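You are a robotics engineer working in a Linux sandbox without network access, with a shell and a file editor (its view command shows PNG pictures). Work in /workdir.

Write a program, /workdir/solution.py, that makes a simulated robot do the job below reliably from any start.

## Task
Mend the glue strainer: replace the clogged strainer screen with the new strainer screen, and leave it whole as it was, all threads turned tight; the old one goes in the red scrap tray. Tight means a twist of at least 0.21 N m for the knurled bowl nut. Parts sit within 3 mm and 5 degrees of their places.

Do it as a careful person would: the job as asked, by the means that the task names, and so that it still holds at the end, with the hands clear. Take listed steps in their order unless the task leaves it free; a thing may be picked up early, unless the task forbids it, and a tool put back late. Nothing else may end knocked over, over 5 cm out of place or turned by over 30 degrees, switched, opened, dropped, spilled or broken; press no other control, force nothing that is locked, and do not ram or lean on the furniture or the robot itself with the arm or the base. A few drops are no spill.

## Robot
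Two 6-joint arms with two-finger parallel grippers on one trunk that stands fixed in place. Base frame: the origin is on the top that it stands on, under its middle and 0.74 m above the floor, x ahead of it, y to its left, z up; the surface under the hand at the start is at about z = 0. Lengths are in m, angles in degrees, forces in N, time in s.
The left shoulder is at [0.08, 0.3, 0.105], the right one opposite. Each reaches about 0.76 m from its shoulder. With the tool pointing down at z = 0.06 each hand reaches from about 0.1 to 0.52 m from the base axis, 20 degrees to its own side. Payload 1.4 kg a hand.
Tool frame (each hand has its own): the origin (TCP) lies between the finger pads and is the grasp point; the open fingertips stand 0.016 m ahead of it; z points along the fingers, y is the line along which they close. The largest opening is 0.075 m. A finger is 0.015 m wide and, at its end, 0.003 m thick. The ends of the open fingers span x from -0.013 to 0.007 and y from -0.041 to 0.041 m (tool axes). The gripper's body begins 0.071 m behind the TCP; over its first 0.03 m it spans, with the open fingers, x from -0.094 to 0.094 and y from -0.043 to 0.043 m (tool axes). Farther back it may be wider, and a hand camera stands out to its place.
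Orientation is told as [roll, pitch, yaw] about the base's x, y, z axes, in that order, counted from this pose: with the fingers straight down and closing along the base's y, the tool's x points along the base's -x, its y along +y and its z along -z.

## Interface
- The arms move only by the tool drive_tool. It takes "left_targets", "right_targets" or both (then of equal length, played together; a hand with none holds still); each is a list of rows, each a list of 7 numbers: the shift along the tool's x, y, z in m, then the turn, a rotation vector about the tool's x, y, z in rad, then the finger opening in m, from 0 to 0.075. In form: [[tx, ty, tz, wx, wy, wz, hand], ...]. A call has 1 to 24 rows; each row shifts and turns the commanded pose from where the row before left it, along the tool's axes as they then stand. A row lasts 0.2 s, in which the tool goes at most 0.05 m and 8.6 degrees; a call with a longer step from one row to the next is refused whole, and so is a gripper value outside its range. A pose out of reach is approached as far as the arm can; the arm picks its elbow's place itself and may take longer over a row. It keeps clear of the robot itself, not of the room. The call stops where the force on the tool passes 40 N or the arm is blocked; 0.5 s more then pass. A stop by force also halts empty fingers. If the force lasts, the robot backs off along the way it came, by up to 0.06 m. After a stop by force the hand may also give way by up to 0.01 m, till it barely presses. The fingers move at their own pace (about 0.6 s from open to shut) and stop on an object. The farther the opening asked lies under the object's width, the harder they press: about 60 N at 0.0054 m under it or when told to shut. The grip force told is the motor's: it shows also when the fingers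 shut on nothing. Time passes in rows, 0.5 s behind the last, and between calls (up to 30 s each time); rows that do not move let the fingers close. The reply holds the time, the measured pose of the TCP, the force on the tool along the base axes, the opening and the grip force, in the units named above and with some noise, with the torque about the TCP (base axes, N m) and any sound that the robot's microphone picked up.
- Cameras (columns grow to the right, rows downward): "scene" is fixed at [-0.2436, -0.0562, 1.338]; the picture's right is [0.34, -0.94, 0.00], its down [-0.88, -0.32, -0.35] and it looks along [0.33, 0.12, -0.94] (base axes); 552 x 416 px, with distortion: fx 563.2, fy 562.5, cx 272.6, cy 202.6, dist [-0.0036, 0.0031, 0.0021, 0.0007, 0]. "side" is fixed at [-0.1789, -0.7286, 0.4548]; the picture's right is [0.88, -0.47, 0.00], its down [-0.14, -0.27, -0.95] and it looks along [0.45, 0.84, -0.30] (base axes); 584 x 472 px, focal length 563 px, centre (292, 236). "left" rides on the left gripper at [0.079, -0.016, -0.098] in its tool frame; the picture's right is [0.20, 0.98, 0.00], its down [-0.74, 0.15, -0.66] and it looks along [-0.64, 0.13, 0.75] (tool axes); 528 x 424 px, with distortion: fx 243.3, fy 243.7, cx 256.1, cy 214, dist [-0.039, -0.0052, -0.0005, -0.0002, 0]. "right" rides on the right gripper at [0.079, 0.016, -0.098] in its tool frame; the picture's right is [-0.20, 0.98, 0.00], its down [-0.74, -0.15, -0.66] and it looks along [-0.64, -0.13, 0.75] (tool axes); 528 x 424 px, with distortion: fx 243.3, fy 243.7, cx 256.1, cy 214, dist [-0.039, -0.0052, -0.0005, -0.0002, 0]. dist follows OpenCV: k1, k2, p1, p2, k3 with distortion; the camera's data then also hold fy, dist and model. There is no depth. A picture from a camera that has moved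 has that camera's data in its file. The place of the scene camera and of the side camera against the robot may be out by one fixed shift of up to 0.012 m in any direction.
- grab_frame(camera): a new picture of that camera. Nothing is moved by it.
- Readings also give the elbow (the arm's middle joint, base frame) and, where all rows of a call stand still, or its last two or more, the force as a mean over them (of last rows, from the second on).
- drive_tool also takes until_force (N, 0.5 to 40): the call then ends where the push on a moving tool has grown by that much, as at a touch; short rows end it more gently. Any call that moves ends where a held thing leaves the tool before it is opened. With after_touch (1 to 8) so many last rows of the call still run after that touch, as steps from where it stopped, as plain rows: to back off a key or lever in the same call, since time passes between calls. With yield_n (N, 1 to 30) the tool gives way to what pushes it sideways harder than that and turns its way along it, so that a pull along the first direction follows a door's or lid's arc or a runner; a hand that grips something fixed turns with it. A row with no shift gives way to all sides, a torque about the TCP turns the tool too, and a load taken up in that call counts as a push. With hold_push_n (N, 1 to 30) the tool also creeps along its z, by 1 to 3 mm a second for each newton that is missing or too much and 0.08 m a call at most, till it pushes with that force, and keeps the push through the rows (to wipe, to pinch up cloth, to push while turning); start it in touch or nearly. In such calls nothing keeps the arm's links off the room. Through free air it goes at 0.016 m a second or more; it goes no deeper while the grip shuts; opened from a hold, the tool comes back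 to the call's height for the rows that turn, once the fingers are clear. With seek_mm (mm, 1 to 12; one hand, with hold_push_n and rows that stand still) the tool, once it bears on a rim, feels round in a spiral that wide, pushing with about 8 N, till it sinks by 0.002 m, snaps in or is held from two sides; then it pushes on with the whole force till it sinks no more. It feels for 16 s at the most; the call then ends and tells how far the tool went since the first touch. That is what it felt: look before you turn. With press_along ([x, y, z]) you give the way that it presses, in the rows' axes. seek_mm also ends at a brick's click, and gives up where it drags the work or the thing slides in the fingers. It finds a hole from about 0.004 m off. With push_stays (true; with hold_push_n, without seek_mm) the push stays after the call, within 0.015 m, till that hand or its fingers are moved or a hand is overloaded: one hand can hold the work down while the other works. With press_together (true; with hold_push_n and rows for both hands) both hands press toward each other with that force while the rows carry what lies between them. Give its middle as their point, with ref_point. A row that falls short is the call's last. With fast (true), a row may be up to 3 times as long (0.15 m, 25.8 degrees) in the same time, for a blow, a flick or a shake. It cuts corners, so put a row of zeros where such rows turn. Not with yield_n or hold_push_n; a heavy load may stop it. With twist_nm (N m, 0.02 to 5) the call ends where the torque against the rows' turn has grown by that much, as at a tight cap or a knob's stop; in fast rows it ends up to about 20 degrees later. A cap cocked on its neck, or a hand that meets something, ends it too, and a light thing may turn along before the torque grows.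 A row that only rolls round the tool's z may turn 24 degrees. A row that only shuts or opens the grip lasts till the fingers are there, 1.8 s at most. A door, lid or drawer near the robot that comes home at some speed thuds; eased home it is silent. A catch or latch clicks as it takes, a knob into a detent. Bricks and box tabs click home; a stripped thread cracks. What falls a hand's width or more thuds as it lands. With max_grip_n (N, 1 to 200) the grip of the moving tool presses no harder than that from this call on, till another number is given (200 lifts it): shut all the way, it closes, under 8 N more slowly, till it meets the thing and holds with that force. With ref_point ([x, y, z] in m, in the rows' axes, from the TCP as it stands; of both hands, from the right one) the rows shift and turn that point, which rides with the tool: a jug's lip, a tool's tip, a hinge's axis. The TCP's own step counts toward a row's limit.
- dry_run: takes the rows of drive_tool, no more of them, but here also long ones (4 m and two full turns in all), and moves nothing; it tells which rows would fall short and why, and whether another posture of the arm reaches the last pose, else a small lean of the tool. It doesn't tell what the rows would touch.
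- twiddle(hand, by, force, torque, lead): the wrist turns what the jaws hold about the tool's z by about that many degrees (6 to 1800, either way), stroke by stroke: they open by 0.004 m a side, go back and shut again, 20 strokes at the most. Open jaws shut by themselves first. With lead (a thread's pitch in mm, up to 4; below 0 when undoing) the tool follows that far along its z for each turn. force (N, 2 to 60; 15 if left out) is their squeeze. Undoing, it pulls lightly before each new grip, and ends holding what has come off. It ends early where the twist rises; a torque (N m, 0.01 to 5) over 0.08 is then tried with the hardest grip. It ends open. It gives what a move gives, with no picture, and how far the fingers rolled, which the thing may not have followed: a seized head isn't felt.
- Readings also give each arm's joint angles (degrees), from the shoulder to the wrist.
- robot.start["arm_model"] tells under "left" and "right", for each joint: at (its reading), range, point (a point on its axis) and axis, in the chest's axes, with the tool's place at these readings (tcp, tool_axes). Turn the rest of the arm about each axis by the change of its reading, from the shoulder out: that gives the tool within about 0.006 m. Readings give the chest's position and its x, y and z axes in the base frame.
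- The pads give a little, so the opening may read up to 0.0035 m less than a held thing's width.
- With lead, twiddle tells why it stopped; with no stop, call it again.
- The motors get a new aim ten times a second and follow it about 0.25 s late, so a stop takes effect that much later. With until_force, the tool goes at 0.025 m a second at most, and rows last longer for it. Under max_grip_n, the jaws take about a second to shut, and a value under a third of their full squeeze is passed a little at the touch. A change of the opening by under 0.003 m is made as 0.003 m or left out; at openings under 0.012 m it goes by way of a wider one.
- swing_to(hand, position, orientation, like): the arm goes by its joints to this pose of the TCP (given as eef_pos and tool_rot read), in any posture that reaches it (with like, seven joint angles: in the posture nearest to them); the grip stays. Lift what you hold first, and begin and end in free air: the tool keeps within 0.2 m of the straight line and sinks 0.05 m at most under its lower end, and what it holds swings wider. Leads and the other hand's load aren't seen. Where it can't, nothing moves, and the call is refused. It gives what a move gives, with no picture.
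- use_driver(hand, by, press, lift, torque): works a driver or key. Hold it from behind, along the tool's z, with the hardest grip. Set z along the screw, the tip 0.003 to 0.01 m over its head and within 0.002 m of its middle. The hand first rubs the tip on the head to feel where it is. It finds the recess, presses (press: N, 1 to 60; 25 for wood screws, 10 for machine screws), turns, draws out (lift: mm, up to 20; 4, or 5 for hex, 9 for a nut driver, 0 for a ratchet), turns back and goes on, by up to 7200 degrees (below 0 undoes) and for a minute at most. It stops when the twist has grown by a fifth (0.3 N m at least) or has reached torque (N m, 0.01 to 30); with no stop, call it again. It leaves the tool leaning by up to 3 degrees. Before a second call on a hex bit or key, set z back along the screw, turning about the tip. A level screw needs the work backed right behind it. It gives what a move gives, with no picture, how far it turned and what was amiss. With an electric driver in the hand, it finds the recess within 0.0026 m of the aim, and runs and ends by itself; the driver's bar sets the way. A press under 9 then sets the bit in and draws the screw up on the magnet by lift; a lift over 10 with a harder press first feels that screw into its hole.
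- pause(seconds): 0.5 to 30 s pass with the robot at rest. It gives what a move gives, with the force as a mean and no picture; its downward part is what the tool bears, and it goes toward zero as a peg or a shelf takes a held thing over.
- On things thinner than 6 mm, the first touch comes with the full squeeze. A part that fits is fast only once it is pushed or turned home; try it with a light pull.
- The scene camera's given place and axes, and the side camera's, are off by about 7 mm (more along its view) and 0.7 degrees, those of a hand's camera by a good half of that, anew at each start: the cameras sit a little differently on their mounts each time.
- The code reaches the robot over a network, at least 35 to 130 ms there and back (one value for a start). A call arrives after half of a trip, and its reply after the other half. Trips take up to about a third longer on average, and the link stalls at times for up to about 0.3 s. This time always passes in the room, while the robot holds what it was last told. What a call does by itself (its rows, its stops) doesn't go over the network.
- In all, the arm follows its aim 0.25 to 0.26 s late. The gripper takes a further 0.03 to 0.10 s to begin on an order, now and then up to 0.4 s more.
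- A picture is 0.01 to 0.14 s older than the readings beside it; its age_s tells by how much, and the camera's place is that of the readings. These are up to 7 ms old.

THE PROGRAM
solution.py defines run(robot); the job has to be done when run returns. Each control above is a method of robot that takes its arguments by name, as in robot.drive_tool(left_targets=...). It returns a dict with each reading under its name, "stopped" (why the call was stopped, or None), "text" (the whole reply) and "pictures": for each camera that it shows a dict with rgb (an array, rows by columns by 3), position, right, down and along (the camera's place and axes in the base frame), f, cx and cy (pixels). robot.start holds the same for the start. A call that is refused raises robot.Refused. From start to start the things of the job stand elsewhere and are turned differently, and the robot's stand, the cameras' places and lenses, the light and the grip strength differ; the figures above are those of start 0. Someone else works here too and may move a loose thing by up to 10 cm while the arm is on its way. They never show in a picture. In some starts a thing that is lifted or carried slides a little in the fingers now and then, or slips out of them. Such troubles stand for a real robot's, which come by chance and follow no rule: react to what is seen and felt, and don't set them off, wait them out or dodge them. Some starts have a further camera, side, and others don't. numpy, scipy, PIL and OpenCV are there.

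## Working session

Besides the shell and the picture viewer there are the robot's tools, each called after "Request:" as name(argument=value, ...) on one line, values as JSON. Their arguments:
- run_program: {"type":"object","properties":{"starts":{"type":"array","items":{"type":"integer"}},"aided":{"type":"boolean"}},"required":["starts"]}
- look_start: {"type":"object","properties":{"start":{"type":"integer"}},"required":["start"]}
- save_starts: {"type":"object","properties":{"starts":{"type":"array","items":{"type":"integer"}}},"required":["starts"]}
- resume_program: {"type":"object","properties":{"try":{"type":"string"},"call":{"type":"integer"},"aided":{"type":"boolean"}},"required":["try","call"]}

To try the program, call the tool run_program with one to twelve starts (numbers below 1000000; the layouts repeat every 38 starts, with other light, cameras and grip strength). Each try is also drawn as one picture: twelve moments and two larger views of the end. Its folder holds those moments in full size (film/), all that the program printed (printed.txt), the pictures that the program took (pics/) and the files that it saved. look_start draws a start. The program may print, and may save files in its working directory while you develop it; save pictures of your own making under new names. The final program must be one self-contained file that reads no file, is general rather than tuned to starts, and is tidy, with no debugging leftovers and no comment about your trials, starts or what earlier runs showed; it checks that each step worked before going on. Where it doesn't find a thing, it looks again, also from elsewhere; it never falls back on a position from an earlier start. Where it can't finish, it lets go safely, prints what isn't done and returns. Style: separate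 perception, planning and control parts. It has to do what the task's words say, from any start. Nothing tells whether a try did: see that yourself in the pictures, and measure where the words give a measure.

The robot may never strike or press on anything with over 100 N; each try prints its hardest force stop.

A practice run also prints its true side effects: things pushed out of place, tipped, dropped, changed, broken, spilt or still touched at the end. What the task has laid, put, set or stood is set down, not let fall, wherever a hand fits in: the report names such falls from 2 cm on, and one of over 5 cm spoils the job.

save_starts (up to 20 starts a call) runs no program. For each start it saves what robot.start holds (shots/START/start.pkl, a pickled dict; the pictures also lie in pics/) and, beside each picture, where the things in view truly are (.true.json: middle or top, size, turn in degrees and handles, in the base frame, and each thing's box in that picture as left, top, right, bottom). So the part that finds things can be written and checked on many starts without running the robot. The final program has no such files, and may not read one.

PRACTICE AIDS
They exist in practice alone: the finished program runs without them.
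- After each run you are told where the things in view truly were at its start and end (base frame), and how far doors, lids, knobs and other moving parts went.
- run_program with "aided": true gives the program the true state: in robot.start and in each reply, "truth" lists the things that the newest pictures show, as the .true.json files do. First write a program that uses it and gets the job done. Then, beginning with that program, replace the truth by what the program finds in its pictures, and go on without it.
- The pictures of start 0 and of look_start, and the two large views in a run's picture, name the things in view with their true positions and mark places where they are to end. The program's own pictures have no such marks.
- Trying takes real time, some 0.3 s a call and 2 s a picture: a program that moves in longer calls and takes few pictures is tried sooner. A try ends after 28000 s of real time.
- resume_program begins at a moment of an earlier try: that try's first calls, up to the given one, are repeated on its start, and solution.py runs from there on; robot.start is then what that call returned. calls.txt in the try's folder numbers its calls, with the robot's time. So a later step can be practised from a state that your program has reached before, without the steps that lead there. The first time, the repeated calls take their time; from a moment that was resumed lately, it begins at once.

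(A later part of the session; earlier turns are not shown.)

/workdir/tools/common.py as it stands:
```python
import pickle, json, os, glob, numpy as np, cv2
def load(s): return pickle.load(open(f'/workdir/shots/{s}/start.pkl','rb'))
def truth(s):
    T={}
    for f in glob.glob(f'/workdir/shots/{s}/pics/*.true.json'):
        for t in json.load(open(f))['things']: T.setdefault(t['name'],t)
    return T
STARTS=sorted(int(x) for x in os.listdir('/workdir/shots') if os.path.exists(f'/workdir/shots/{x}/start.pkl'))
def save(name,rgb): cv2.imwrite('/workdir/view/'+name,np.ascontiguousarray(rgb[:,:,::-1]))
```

View /workdir/view/m_scene0.png

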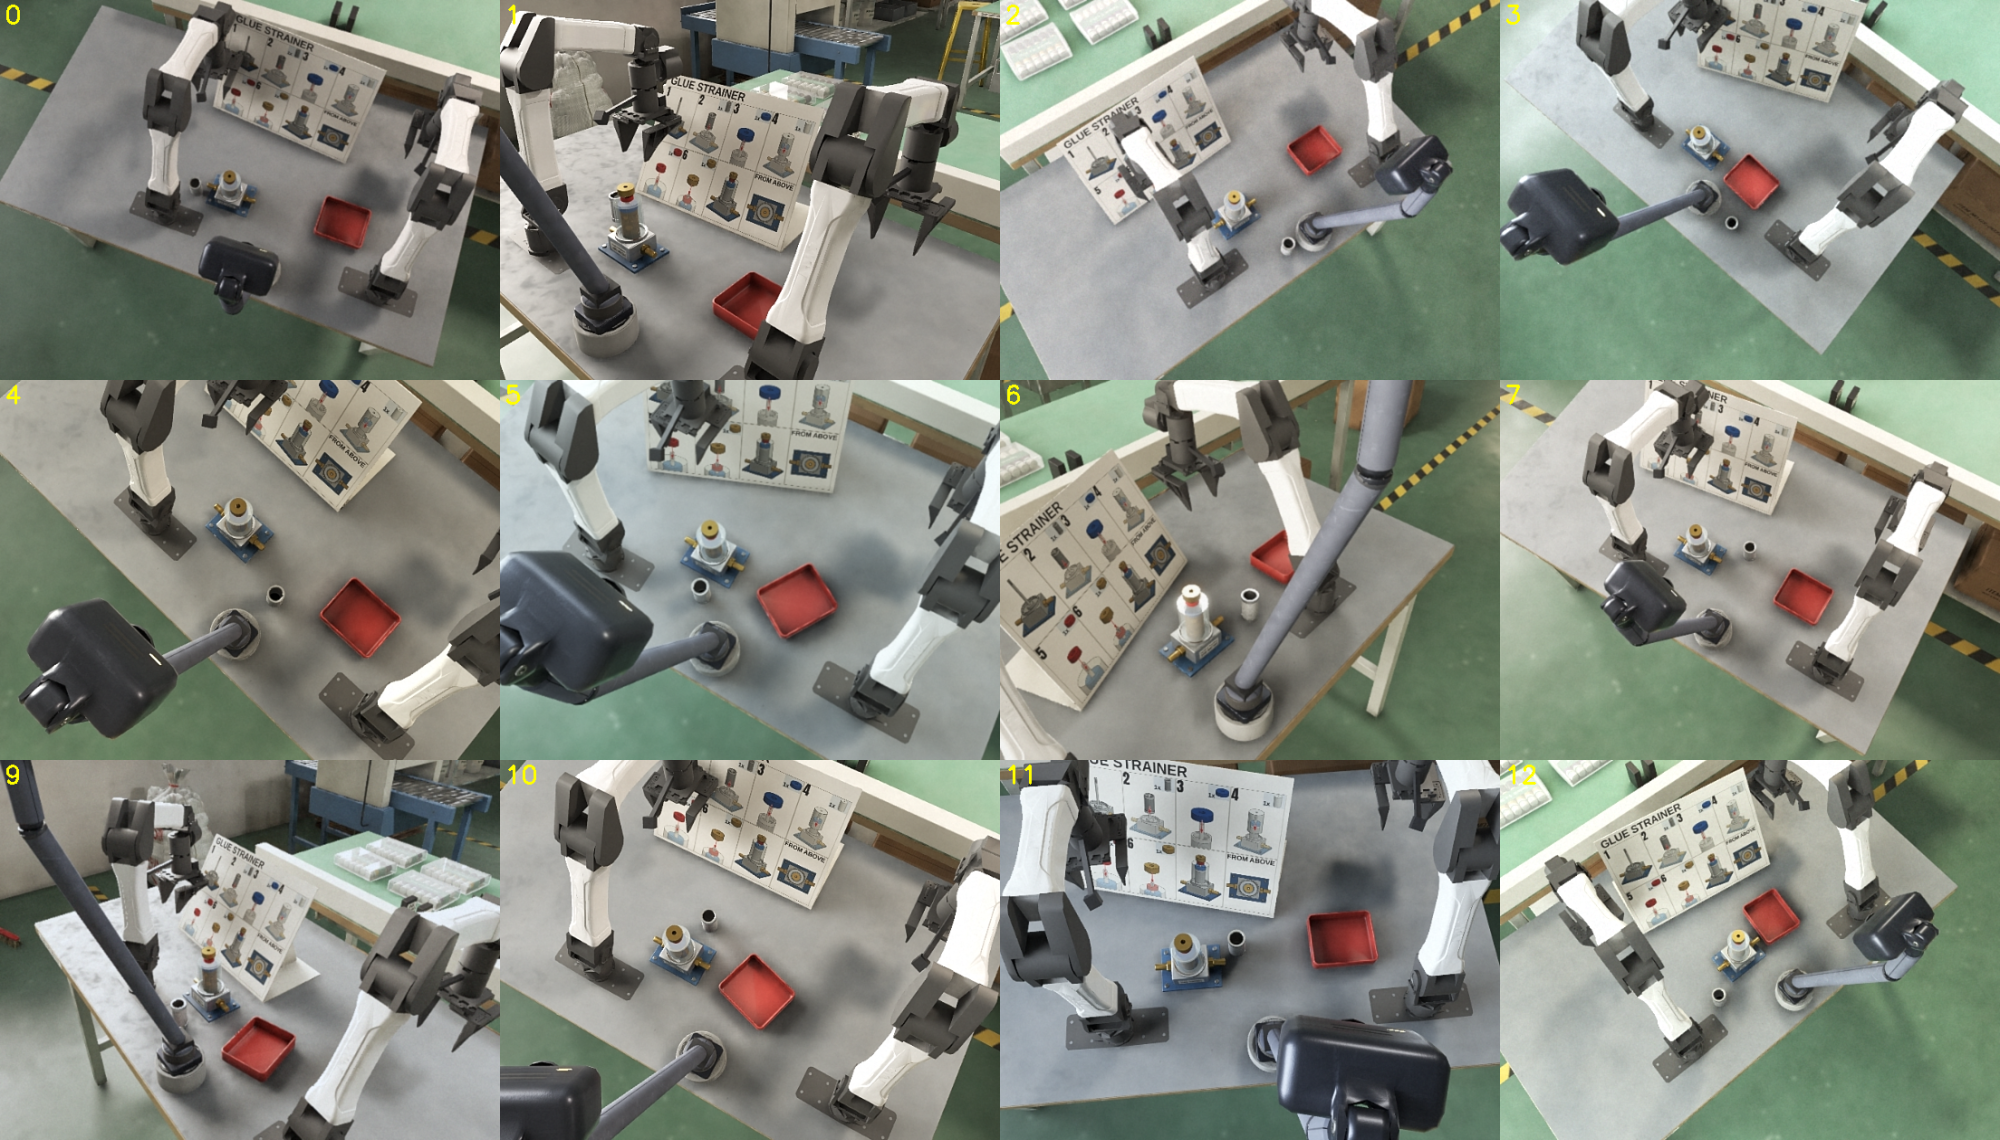

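View /workdir/view/leaf.png

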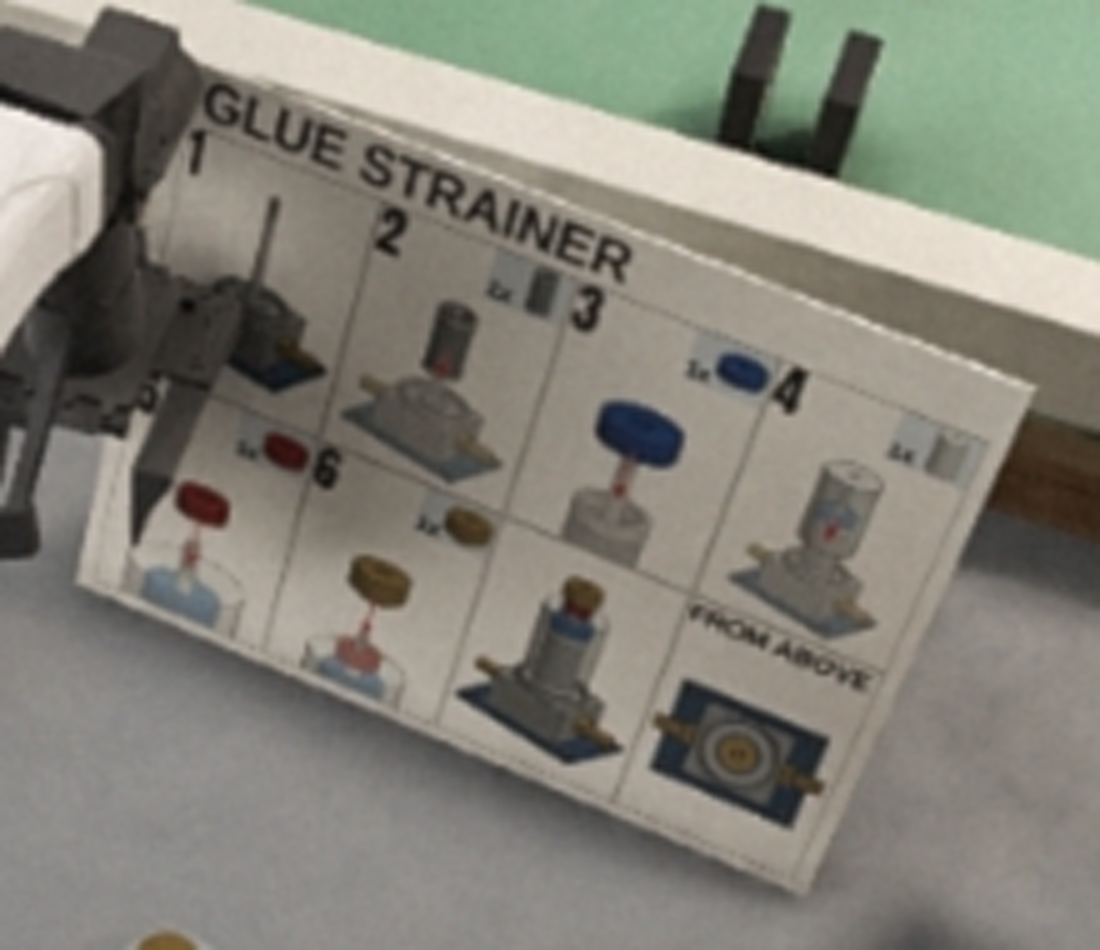

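```bash
cd /workdir; python3 - <<'E'
import sys; sys.path.insert(0,'tools')
from common import *
def proj(p,X):
    d=np.array(X)-p['position']; z=d@p['along']; return p['cx']+p['f']*(d@p['right'])/z, p['cy']+p['f']*(d@p['down'])/z,z
out=[]
for s,c in [(1,'scene'),(1,'side'),(19,'side'),(10,'side'),(28,'side'),(33,'side'),(30,'side'),(32,'side')]:
    p=load(s)['pictures'][c]; T=truth(s); n=T['knurled bowl nut']['centre']
    u,v,z=proj(p,[n[0],n[1],0.07]); r=int(p['f']/z*0.11)
    im=cv2.getRectSubPix(p['rgb'],(2*r,2*r),(u,v)); out.append(cv2.resize(im,(480,480),interpolation=cv2.INTER_CUBIC))
save('c.png',np.vstack([np.hstack(out[:4]),np.hstack(out[4:])]))
E
```

```text
(no output)
```

View /workdir/view/c.png

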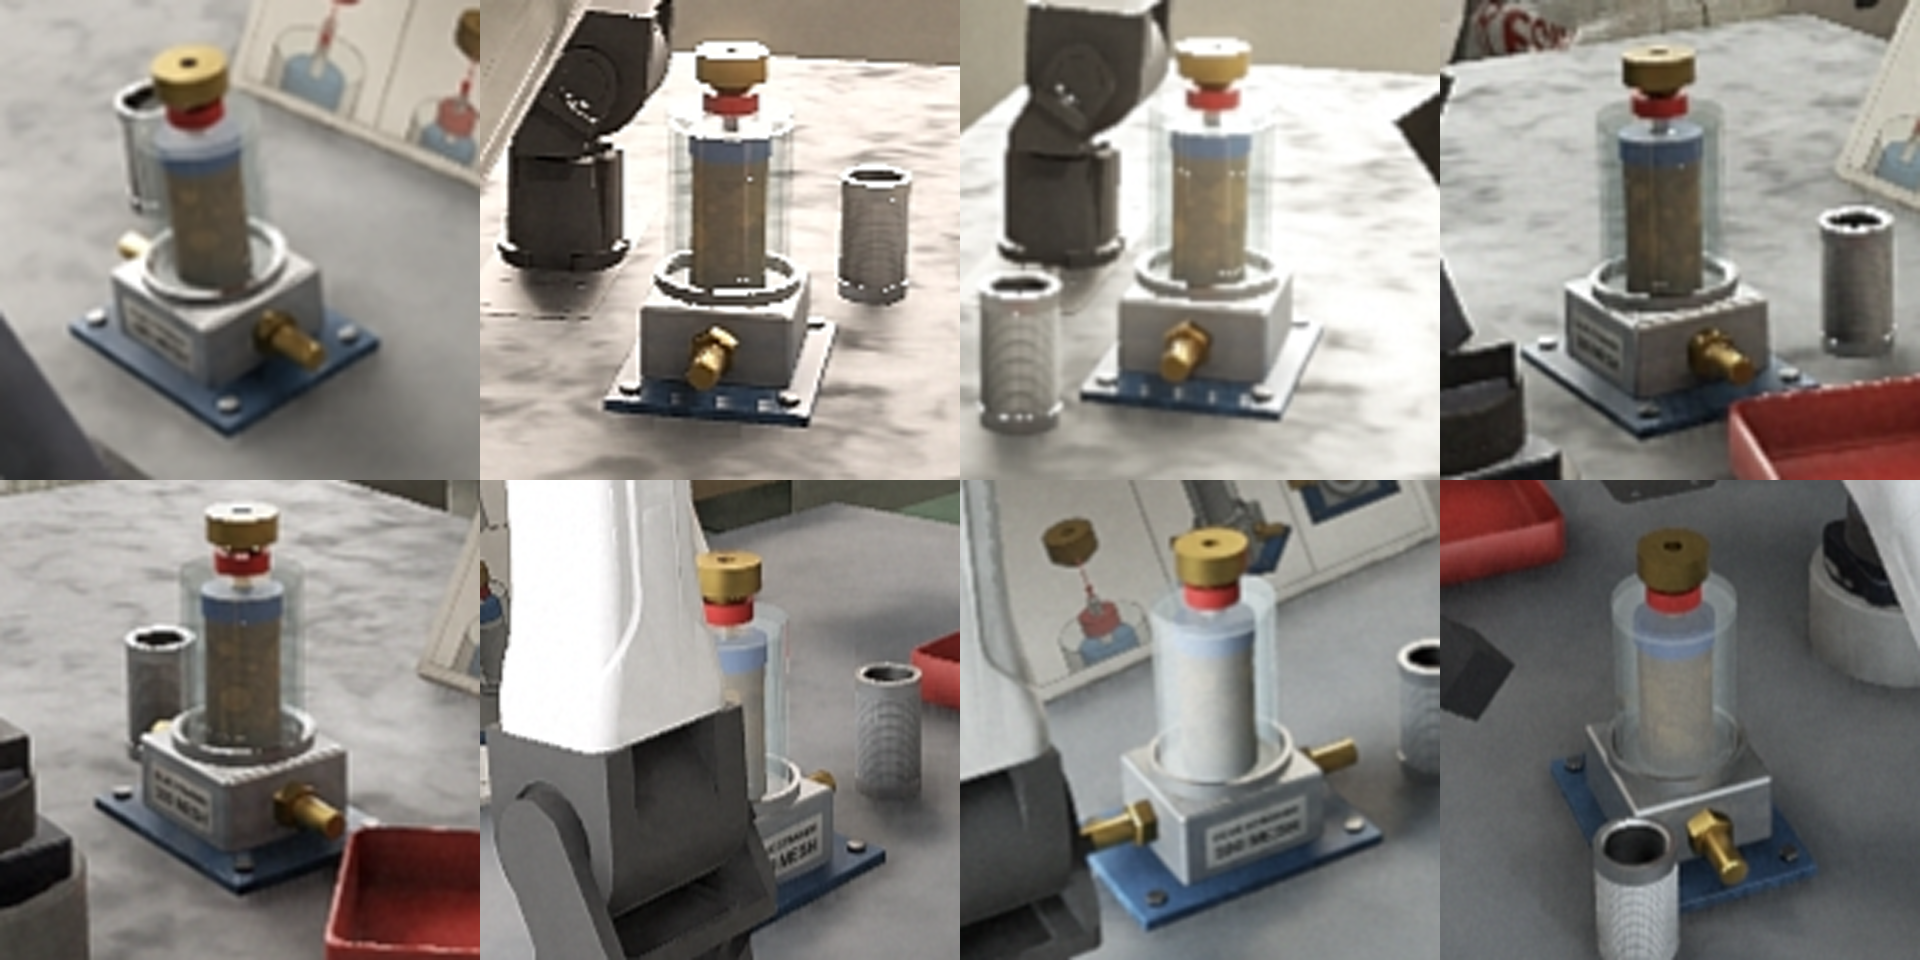

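View /workdir/view/m_scene1.png

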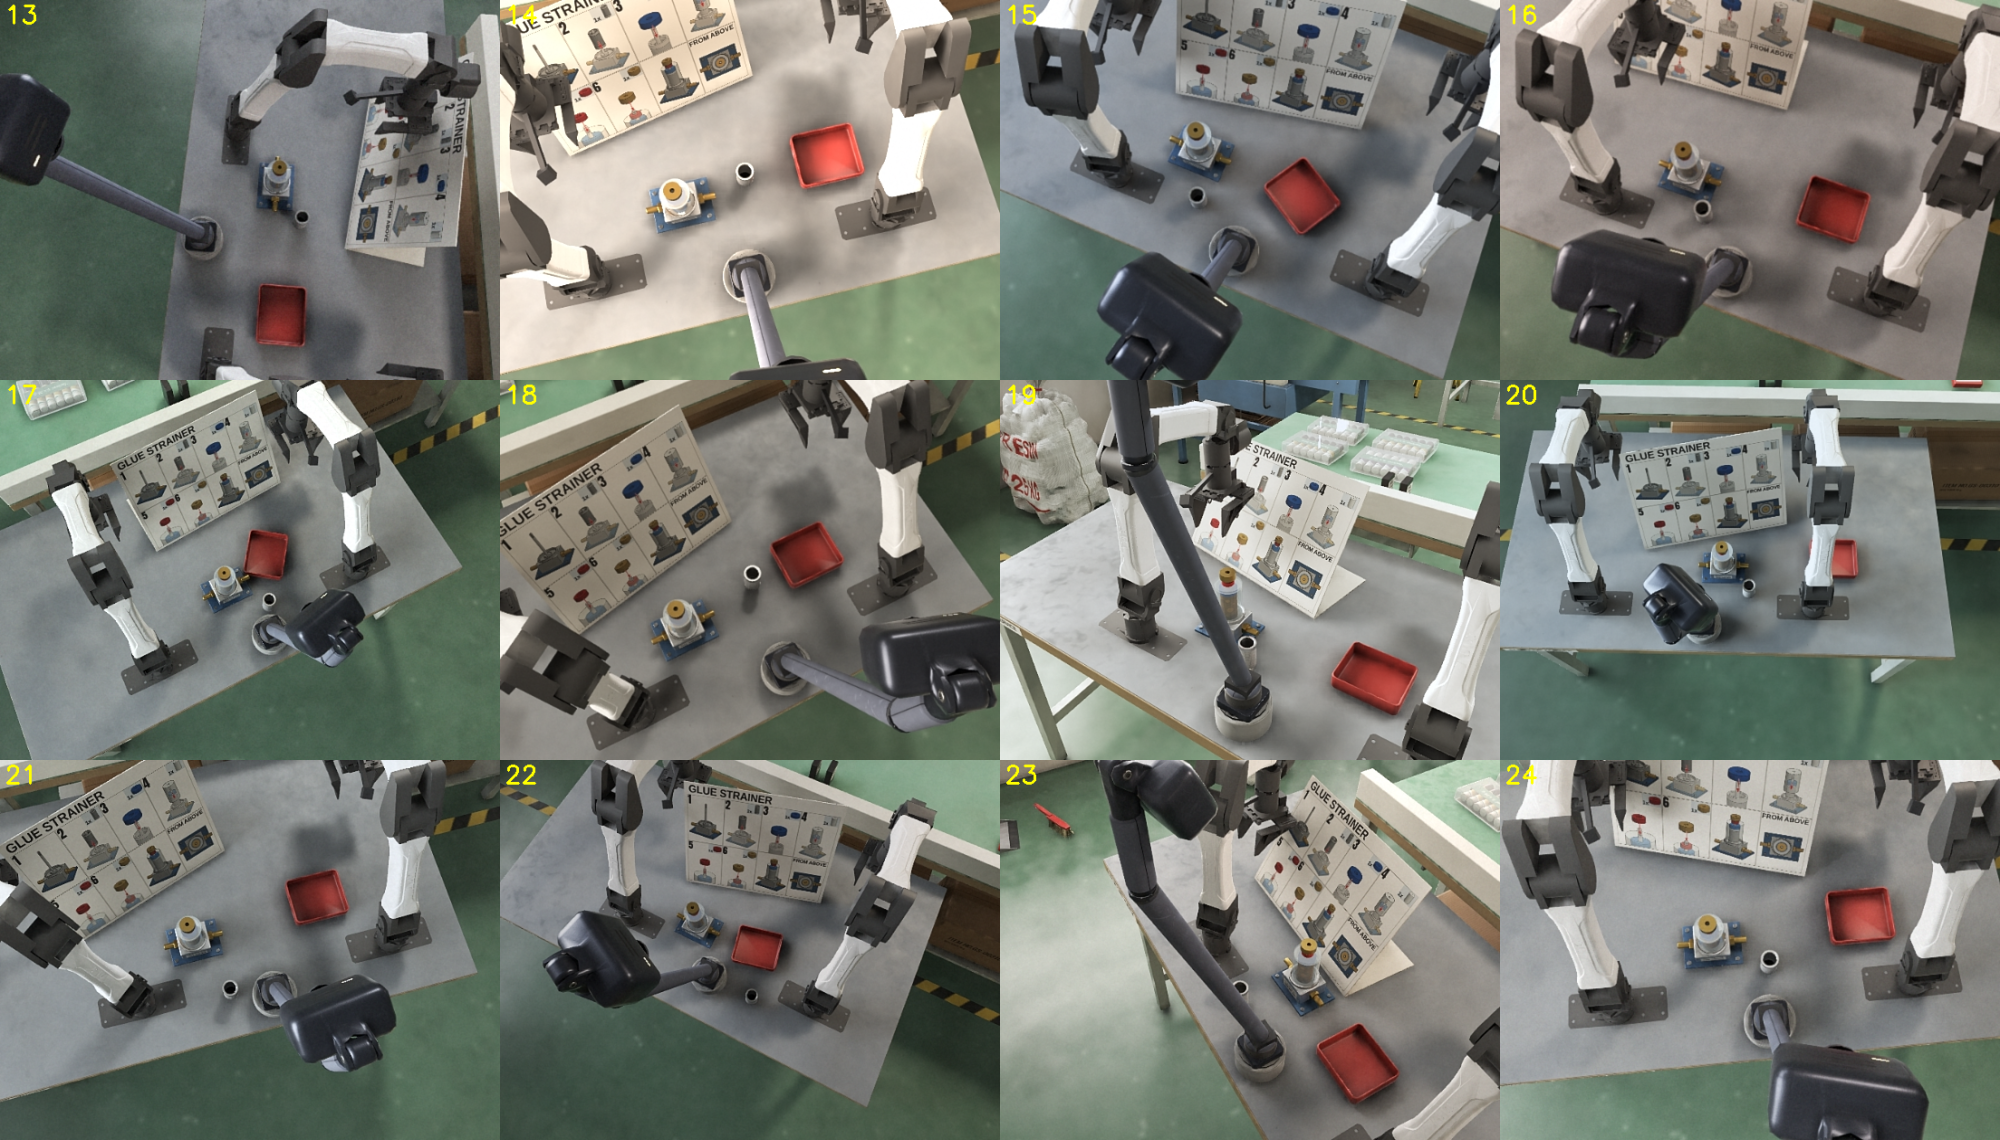

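View /workdir/view/m_scene2.png

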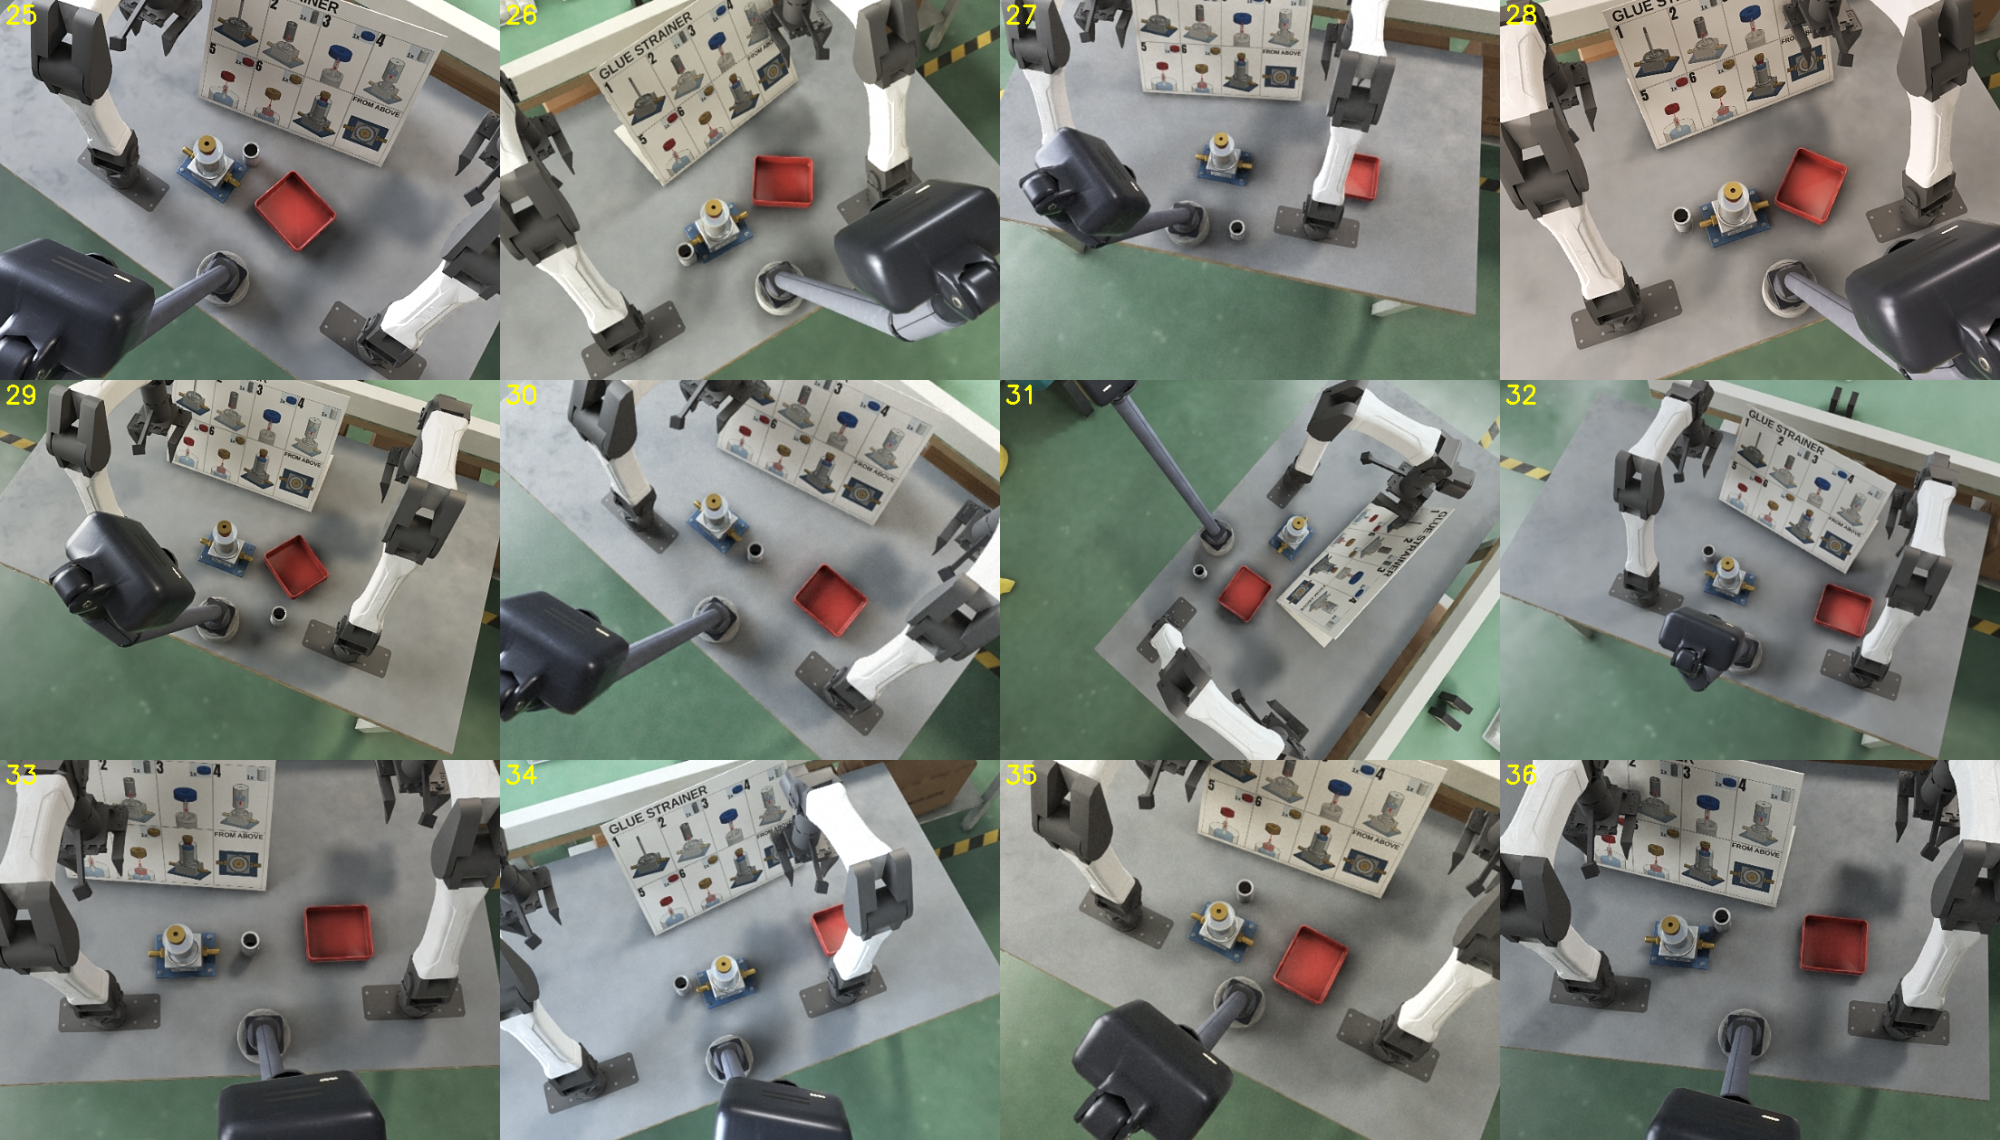

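```bash
cd /workdir; cat > tools/kin0.py <<'E'
import numpy as np
from scipy.spatial.transform import Rotation as Rot
R0=np.diag([-1.,1,-1])
def rotv(v): return Rot.from_rotvec(v).as_matrix()
def rpy2R(a): return Rot.from_euler('xyz',a,degrees=True).as_matrix()@R0
def R2rpy(R): return Rot.from_matrix(R@R0.T).as_euler('xyz',degrees=True)
J=[0,1,3,4,5,6]
class Kin:
    def __init__(s,start,side):
        m=start['arm_model'][side]; c=np.array(start['chest position'])
        s.at=np.radians(np.array(m['at'])[J]); s.rng=np.radians(np.array(m['range'])[J])
        s.pt=np.array(m['point'])[J]+c; s.ax=np.array(m['axis'])[J]; s.ax/=np.linalg.norm(s.ax,axis=1)[:,None]
        s.tcp=np.array(m['tcp'])+c; u,_,v=np.linalg.svd(np.array(m['tool_axes']).T); s.R=u@v
    def fk(s,q,full=False):
        R=np.eye(3);t=np.zeros(3);P=[];A=[]
        for i in range(6):
            P.append(R@s.pt[i]+t);A.append(R@s.ax[i])
            r=rotv(s.ax[i]*(q[i]-s.at[i])); t=R@(s.pt[i]-r@s.pt[i])+t; R=R@r
        p=R@s.tcp+t;R=R@s.R
        return (p,R,np.array(P),np.array(A)) if full else (p,R)
    def ik(s,p,R,q=None):
        if q is None:
            q=s.at.copy(); d=p[:2]-s.pt[0,:2]; q[0]=np.arctan2(d[1],d[0])*s.ax[0,2]
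        q=q.copy()
        for _ in range(60):
            p1,R1,P,A=s.fk(q,True); e=np.r_[p-p1,0.2*Rot.from_matrix(R@R1.T).as_rotvec()]
            if np.linalg.norm(e)<1e-6:break
            Jm=np.vstack([np.cross(A,p1-P).T,0.2*A.T]); dq=np.linalg.solve(Jm.T@Jm+1e-5*np.eye(6),Jm.T@e)
            q+=dq*min(1,0.4/np.abs(dq).max())
        return q,np.linalg.norm(e)
E
python3 - <<'E'
import sys; sys.path.insert(0,'tools')
from common import *; from kin0 import *
np.set_printoptions(precision=1,suppress=True,linewidth=200)
d=load(0);k=Kin(d,'left')
print(np.round(rpy2R(d['left_tool_rot']),4).tolist(),np.round(k.R,4).tolist())
for xy in [(0.17,0.15),(0.12,0.1),(0.17,0.05)]:
  az=np.arctan2(xy[1]-0.3,xy[0]-0.06)
  for tilt in (0,10,20,30,45):
    R=rotv([0,0,az])@rotv([0,-np.radians(tilt),0])@R0
    ok=[]
    for z in np.arange(0.0,0.36,0.005):
        q,e=k.ik(np.array([*xy,z]),R)
        if e<1e-4 and (q>k.rng[:,0]).all() and (q<k.rng[:,1]).all(): ok.append(z)
    print(xy,tilt,(round(min(ok),3),round(max(ok),3)) if ok else None,np.degrees(k.ik(np.array([*xy,0.14]),R)[0]))
for s in STARTS[:12]:
    d=load(s); print(s,d['left_eef_pos'],d['left_tool_rot'],d['right_eef_pos'],d['right_tool_rot'],d['chest position'],d['left_joint angles'])
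E
```

```text
[[-0.9998, 0.0016, -0.0175], [0.0017, 1.0, -0.007], [0.0175, -0.007, -0.9998]] [[-0.9999, 0.0009, -0.0171], [0.001, 1.0, -0.0069], [0.0171, -0.0069, -0.9998]]
(0.17, 0.15) 0 (np.float64(0.0), np.float64(0.175)) [ 53.7  -9.1 109.5  79.6  90.   -0. ]
(0.17, 0.15) 10 (np.float64(0.0), np.float64(0.205)) [ 53.7 -18.3 115.6  72.8  90.   -0. ]
(0.17, 0.15) 20 (np.float64(0.0), np.float64(0.245)) [ 53.7 -27.9 121.9  65.9  90.   -0. ]
(0.17, 0.15) 30 (np.float64(0.0), np.float64(0.285)) [ 53.7 -37.8 128.6  59.2  90.   -0. ]
(0.17, 0.15) 45 (np.float64(0.0), np.float64(0.35)) [ 53.7 -53.5 139.   49.5  89.9  -0. ]
(0.12, 0.1) 0 (np.float64(0.0), np.float64(0.175)) [ 73.3  -4.2 105.2  79.   90.   -0. ]
(0.12, 0.1) 10 (np.float64(0.0), np.float64(0.21)) [ 73.3 -13.3 112.   71.3  90.   -0. ]
(0.12, 0.1) 20 (np.float64(0.0), np.float64(0.25)) [ 73.3 -22.8 119.1  63.6  90.   -0. ]
(0.12, 0.1) 30 (np.float64(0.0), np.float64(0.29)) [ 73.3 -32.5 126.6  55.9  90.   -0. ]
(0.12, 0.1) 45 (np.float64(0.0), np.float64(0.355)) [ 73.2 -47.7 138.1  44.6  90.   -0. ]
(0.17, 0.05) 0 (np.float64(0.0), np.float64(0.175)) [66.2  9.9 90.4 79.7 90.  -0. ]
(0.17, 0.05) 10 (np.float64(0.0), np.float64(0.215)) [66.2  0.7 99.6 69.7 90.  -0. ]
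(0.17, 0.05) 20 (np.float64(0.0), np.float64(0.26)) [ 66.2  -8.6 109.   59.6  90.   -0. ]
(0.17, 0.05) 30 (np.float64(0.0), np.float64(0.305)) [ 66.2 -17.8 118.5  49.4  90.   -0. ]
(0.17, 0.05) 45 (np.float64(0.0), np.float64(0.355)) [ 66.2 -31.4 132.7  33.7  90.   -0. ]
0 [0.3979, 0.296, 0.1123] [-0.4, 1.0, -0.1] [0.3984, -0.2961, 0.119] [0.4, 1.8, 0.1] [-0.0001, -0.0, 0.105] [0.4, 25.6, 0.0, 76.2, 79.2, 89.6, 0.4]
1 [0.3056, 0.2963, 0.1344] [-0.4, 1.0, -0.1] [0.3988, -0.2967, 0.1174] [0.2, 1.6, 0.0] [-0.0001, -0.0002, 0.105] [0.5, 4.7, 0.0, 97.8, 78.5, 89.6, 0.4]
2 [0.308, 0.2963, 0.1194] [-0.3, 0.2, -0.1] [0.3981, -0.2958, 0.1187] [0.4, 1.8, 0.1] [0.0001, 0.0, 0.1048] [0.5, 4.5, 0.0, 101.3, 74.4, 89.7, 0.5]
3 [0.3058, 0.2967, 0.1308] [-0.3, 0.8, 0.0] [0.3982, -0.2972, 0.1192] [0.1, 1.9, 0.8] [-0.0001, 0.0001, 0.1049] [0.5, 4.6, 0.0, 98.7, 77.5, 89.7, 0.5]
4 [0.3086, 0.296, 0.1164] [-0.5, 0.0, -0.1] [0.3993, -0.2962, 0.1171] [0.2, 1.4, -0.7] [0.0001, -0.0001, 0.1049] [0.5, 4.5, 0.0, 101.8, 73.7, 89.5, 0.4]
5 [0.2996, 0.243, 0.1269] [-0.1, 0.7, 0.0] [0.3967, -0.2966, 0.1207] [0.3, 2.1, 0.2] [-0.0, 0.0002, 0.1049] [11.2, 4.3, 0.0, 99.8, 76.6, 89.8, 11.2]
6 [0.3977, 0.3009, 0.1337] [0.3, 1.2, 0.4] [0.3988, -0.2963, 0.1189] [0.4, 1.7, 0.1] [0.0002, -0.0, 0.105] [0.0, 26.2, 0.0, 70.5, 84.5, 90.3, 0.4]
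7 [0.3055, 0.2966, 0.132] [-0.3, 1.0, 0.0] [0.3989, -0.2962, 0.1185] [0.3, 1.5, -0.1] [-0.0001, 0.0001, 0.1048] [0.5, 4.6, 0.0, 98.4, 78.0, 89.7, 0.5]
9 [0.2387, 0.4609, 0.1121] [-0.5, 0.2, 0.0] [0.3986, -0.2958, 0.1166] [0.4, 1.7, 0.1] [0.0002, 0.0001, 0.1053] [-36.1, 1.1, 0.0, 106.5, 72.8, 89.7, -36.0]
10 [0.3984, 0.296, 0.1248] [-0.1, 0.6, 0.0] [0.3954, -0.2967, 0.1241] [0.3, 2.3, -0.1] [0.0001, 0.0, 0.105] [0.5, 25.5, 0.0, 73.4, 81.7, 89.9, 0.5]
11 [0.3024, 0.2965, 0.1486] [-0.4, 1.7, 0.0] [0.3991, -0.2965, 0.1184] [0.3, 1.6, 0.0] [-0.0, 0.0001, 0.1048] [0.5, 4.8, 0.0, 94.6, 82.3, 89.6, 0.5]
12 [0.3938, 0.296, 0.1165] [-0.4, 1.9, 0.0] [0.3978, -0.2963, 0.1224] [0.3, 1.4, -0.1] [-0.0, 0.0, 0.1049] [0.4, 25.6, 0.0, 75.5, 80.9, 89.6, 0.4]
```

```bash
cd /workdir; cat > tools/explib.py <<'E'
import pickle, time
LOG=[]
def dump():
    pickle.dump(LOG,open('log.pkl','wb'))
class Arm:
    def __init__(s,robot,side):
        s.r=robot;s.side=side;s.last=robot.start; s.k=Kin(robot.start,side) if 'arm_model' in robot.start else None
        s.sync(); s.open=s.last[side+'_opening']
    def meas(s): return np.array(s.last[s.side+'_eef_pos']),rpy2R(s.last[s.side+'_tool_rot'])
    def sync(s): s.p,s.R=s.meas()
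    def rows(s,p,R,op,step=0.03,ang=7,n=None,p0=None,R0_=None):
        p0=s.p if p0 is None else p0; Ra=s.R if R0_ is None else R0_
        w=Rot.from_matrix(Ra.T@R).as_rotvec()
        n=n or max(1,int(np.ceil(max(np.linalg.norm(p-p0)/step,np.degrees(np.linalg.norm(w))/ang))))
        out=[];Rc=Ra
        for i in range(n):
            out.append([float(x) for x in (*(Rc.T@(p-p0)/n),*(w/n),op)]); Rc=Rc@rotv(w/n)
        return out
    def drive(s,rows,tag='',**kw):
        for i in range(0,len(rows),24):
            s.last=s.r.drive_tool(**{s.side+'_targets':rows[i:i+24]},**kw)
            LOG.append(('drive',tag,s.side,rows[i:i+24],kw,{k:v for k,v in s.last.items() if k!='pictures'}))
            if s.last['stopped']: break
        return s.last
    def go(s,p,R=None,op=None,tag='',still=0,step=0.03,n=None,**kw):
        p=np.array(p,float);R=s.R if R is None else R; s.open=s.open if op is None else op
        rows=s.rows(p,R,s.open,step=step,n=n)+[[0,0,0,0,0,0,s.open]]*still
        s.drive(rows,tag,**kw); s.p,s.R=p,R; s.show(tag)
        if s.last['stopped']: s.sync()
    def show(s,tag):
        p,R=s.meas();L=s.last;h=s.side
        print(tag,'t',L['t'],'p',np.round(p*1e3,1),'err',np.round((p-s.p)*1e3,1),'rerr',np.round(np.degrees(Rot.from_matrix(R@s.R.T).as_rotvec()),1),'F',L[h+'_force'],'M',L[h+'_torque'],'op',L[h+'_opening'],L[h+'_gripper_force'],L['stopped'])
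    def pic(s,cam=None,tag=''):
        r=s.r.grab_frame(camera=cam or s.side); LOG.append(('pic',tag,cam or s.side,r)); return r
def pose(side,xy,tilt=0,yaw=0,lean=0):
    az=np.arctan2(xy[1]-(0.3 if side=='left' else -0.3),xy[0]-0.06)
    return rotv([0,0,az+np.radians(yaw)])@rotv([0,-np.radians(tilt),0])@rotv([np.radians(lean),0,0])@R0
E
cat > exp1.py <<'E'
def run(robot):
    np.set_printoptions(suppress=True)
    a=Arm(robot,'left'); xy=(0.17,0.15)
    try:
        t=time.time()
        a.go(a.p+[0,0,0.0],tag='zero',still=2); print(a.last['text']); print(a.last.keys(), a.last['pictures'].keys(), time.time()-t)
        a.go(a.p+[0,0,0.0],tag='zero',still=2)
        a.go([0.3,0.29,0.21],pose('left',(0.3,0.29),20),tag='up')
        a.go([0.17,0.15,0.22],pose('left',xy,20),tag='over',still=2)
        t=time.time(); r=a.pic(tag='over20'); print(r['text'],r.keys(),time.time()-t)
        a.go(a.p,tag='zero',still=2)
        a.go(a.p,tag='zero',still=2)
        a.go([0.17,0.15,0.19],pose('left',xy,8),tag='over',still=2); a.pic(tag='over8')
        a.go([0.17,0.15,0.172],pose('left',xy,0),tag='over',still=2); a.pic(tag='over0'); a.pic('side')
        a.go([0.17,0.15,0.142],tag='at',still=2); a.pic(tag='at0'); a.pic('side')
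        for d in ([.001,0,0],[.001,0,0],[.001,0,0],[.001,0,0],[-.001,0,0],[-.001,0,0],[-.001,0,0],[-.001,0,0],[0,.001,0],[0,.001,0],[0,.001,0],[0,.001,0],[0,-.002,0],[0,-.002,0],[0,0,.001],[0,0,.001],[0,0,.001],[0,0,.001],[0,0,.001],[0,0,.001]):
            a.go(a.p+d,tag='step'+str(d),still=1)
        a.go([0.17,0.15,0.142],tag='at',still=2)
        a.go(a.p,pose('left',xy,0,yaw=60),tag='y60',still=2); a.pic(tag='y60')
        a.go(a.p,pose('left',xy,0,yaw=-60),tag='y-60',still=2); a.pic(tag='y-60')
        a.go(a.p,pose('left',xy,0),tag='y0',still=2)
        a.go(a.p,pose('left',xy,25),tag='t25',still=2); a.pic(tag='t25'); a.pic('side')
        a.go([0.17,0.15,0.22],pose('left',xy,25),tag='over',still=2)
        a.go(a.p,op=0.0,tag='shut',still=3); a.pic(tag='shut')
    finally: dump()
E
cat tools/kin0.py tools/explib.py exp1.py > solution.py
```

```text
(no output)
```

Request:
run_program(starts=[1], aided=true)

```text
start 1: the program ran to its end; ended at 50 s after 47 calls; force stops 0; side effects: none; picture: runs/003_start1/film.png
truly, at the start (base frame, m): new strainer screen middle [0.226, 0.272, 0.031], turned -30.0 degrees; blue screen retainer middle [0.17, 0.15, 0.11], turned -90.0 degrees; clear strainer bowl middle [0.17, 0.15, 0.083], turned -90.0 degrees; red sealing collar middle [0.17, 0.15, 0.128], turned -90.0 degrees; knurled bowl nut middle [0.17, 0.15, 0.142], turned -90.0 degrees; clogged strainer screen middle [0.17, 0.15, 0.073], turned -90.0 degrees; red scrap tray inside top [0.2, -0.16, 0.004], turned -90.0 degrees; leaflet middle [0.437, 0.137, 0.133], turned -84.0 degrees; red scrap tray middle [0.2, -0.16, 0.015], turned -90.0 degrees
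truly, at the end (base frame, m): new strainer screen middle [0.226, 0.272, 0.031], turned -30.0 degrees; blue screen retainer middle [0.17, 0.15, 0.11], turned -90.0 degrees; clear strainer bowl middle [0.17, 0.15, 0.083], turned -90.0 degrees; red sealing collar middle [0.17, 0.15, 0.128], turned -90.0 degrees; knurled bowl nut middle [0.17, 0.15, 0.142], turned -90.0 degrees; clogged strainer screen middle [0.17, 0.15, 0.073], turned -90.0 degrees; red scrap tray inside top [0.2, -0.16, 0.004], turned -90.0 degrees; red scrap tray middle [0.2, -0.16, 0.015], turned -90.0 degrees; leaflet middle [0.437, 0.137, 0.133], turned -84.0 degrees
.0, -0.3] M [0.0, 0.0, 0.01] op 0.0749 0.2 None
step[0, 0.001, 0] t 24.1 p [171.2 152.7 142. ] err [ 1.2 -0.3  0. ] rerr [ 0.2 -0.2 -0.1] F [0.1, -2.0, 0.9] M [0.01, -0.05, 0.01] op 0.0749 0.0 None
step[0, 0.001, 0] t 25.1 p [170.7 153.4 142.1] err [ 0.7 -0.6  0.1] rerr [ 0.2 -0.2 -0.1] F [1.0, -1.2, -0.7] M [0.05, -0.06, 0.0] op 0.0749 0.0 None
step[0, -0.002, 0] t 26.1 p [170.2 152.9 142.2] err [0.2 0.9 0.2] rerr [ 0.2 -0.2 -0.2] F [0.7, 1.0, 0.2] M [0.03, -0.01, 0.0] op 0.0749 0.1 None
step[0, -0.002, 0] t 27.1 p [170.3 152.2 141.8] err [ 0.3  2.2 -0.2] rerr [ 0.3 -0.1 -0.2] F [0.8, 0.5, -1.0] M [0.01, 0.01, -0.02] op 0.0749 0.1 None
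step[0, 0, 0.001] t 28.1 p [170.8 151.  142.5] err [ 0.8  1.  -0.5] rerr [ 0.2 -0.2 -0.2] F [0.0, 1.0, 0.5] M [0.01, -0.02, -0.01] op 0.0749 0.2 None
step[0, 0, 0.001] t 29.1 p [171.  150.9 142.9] err [ 1.   0.9 -1.1] rerr [ 0.2 -0.2 -0.2] F [0.0, 1.5, -0.8] M [0.0, -0.02, -0.02] op 0.0749 0.0 None
step[0, 0, 0.001] t 30.0 p [171.4 150.1 144.6] err [ 1.4  0.1 -0.4] rerr [ 0.  -0.4 -0.2] F [0.3, 1.5, -0.7] M [0.01, -0.02, 0.0] op 0.0749 0.0 None
step[0, 0, 0.001] t 31.0 p [171.3 150.3 145.6] err [ 1.3  0.3 -0.4] rerr [ 0.1 -0.3 -0.2] F [-1.0, 0.1, -0.3] M [0.02, -0.02, -0.06] op 0.0749 0.1 None
step[0, 0, 0.001] t 32.0 p [171.5 149.9 147. ] err [ 1.5 -0.1  0. ] rerr [ 0.  -0.4 -0.1] F [-1.0, 1.0, -1.8] M [-0.02, -0.03, 0.01] op 0.0749 0.1 None
step[0, 0, 0.001] t 33.0 p [171.7 149.7 148.7] err [ 1.7 -0.3  0.7] rerr [-0.1 -0.4 -0.2] F [0.9, 0.1, 0.0] M [-0.03, -0.01, 0.01] op 0.0749 0.1 None
at t 34.2 p [171.3 150.3 143.1] err [1.3 0.3 1.1] rerr [ 0.2 -0.2 -0.2] F [0.6, -0.2, -0.1] M [-0.01, -0.01, 0.02] op 0.0749 0.1 None
y60 t 37.0 p [171.4 148.3 141.7] err [ 1.4 -1.7 -0.3] rerr [-0.3 -0.4 -0.1] F [1.1, 0.3, 0.7] M [-0.01, -0.04, -0.01] op 0.0749 0.1 None
y-60 t 41.7 p [171.4 148.6 142.6] err [ 1.4 -1.4  0.6] rerr [-0.5 -0.1  0.1] F [1.0, -1.4, 0.2] M [0.0, 0.01, 0.03] op 0.0749 0.1 None
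y0 t 44.6 p [168.8 149.8 141.5] err [-1.2 -0.2 -0.5] rerr [ 0.1  0.1 -0.2] F [-0.7, 1.3, -0.1] M [-0.01, 0.02, 0.03] op 0.0749 0.1 None
t25 t 46.4 p [170.  149.4 143. ] err [ 0.  -0.6  1. ] rerr [-0.1  0.4 -0.1] F [0.3, -0.9, 0.9] M [0.03, 0.05, 0.04] op 0.0749 0.2 None
over t 48.1 p [170.5 148.  219.4] err [ 0.5 -2.  -0.6] rerr [-0.4  0.2 -0.2] F [-0.6, 1.3, -0.9] M [0.02, -0.02, 0.0] op 0.0749 0.3 None
shut t 50.1 p [170.2 148.  219.4] err [ 0.2 -2.  -0.6] rerr [-0.2 -0.   0.1] F [-0.6, 0.6, -1.1] M [-0.02, -0.02, -0.02] op 0.0 38.5 None
```

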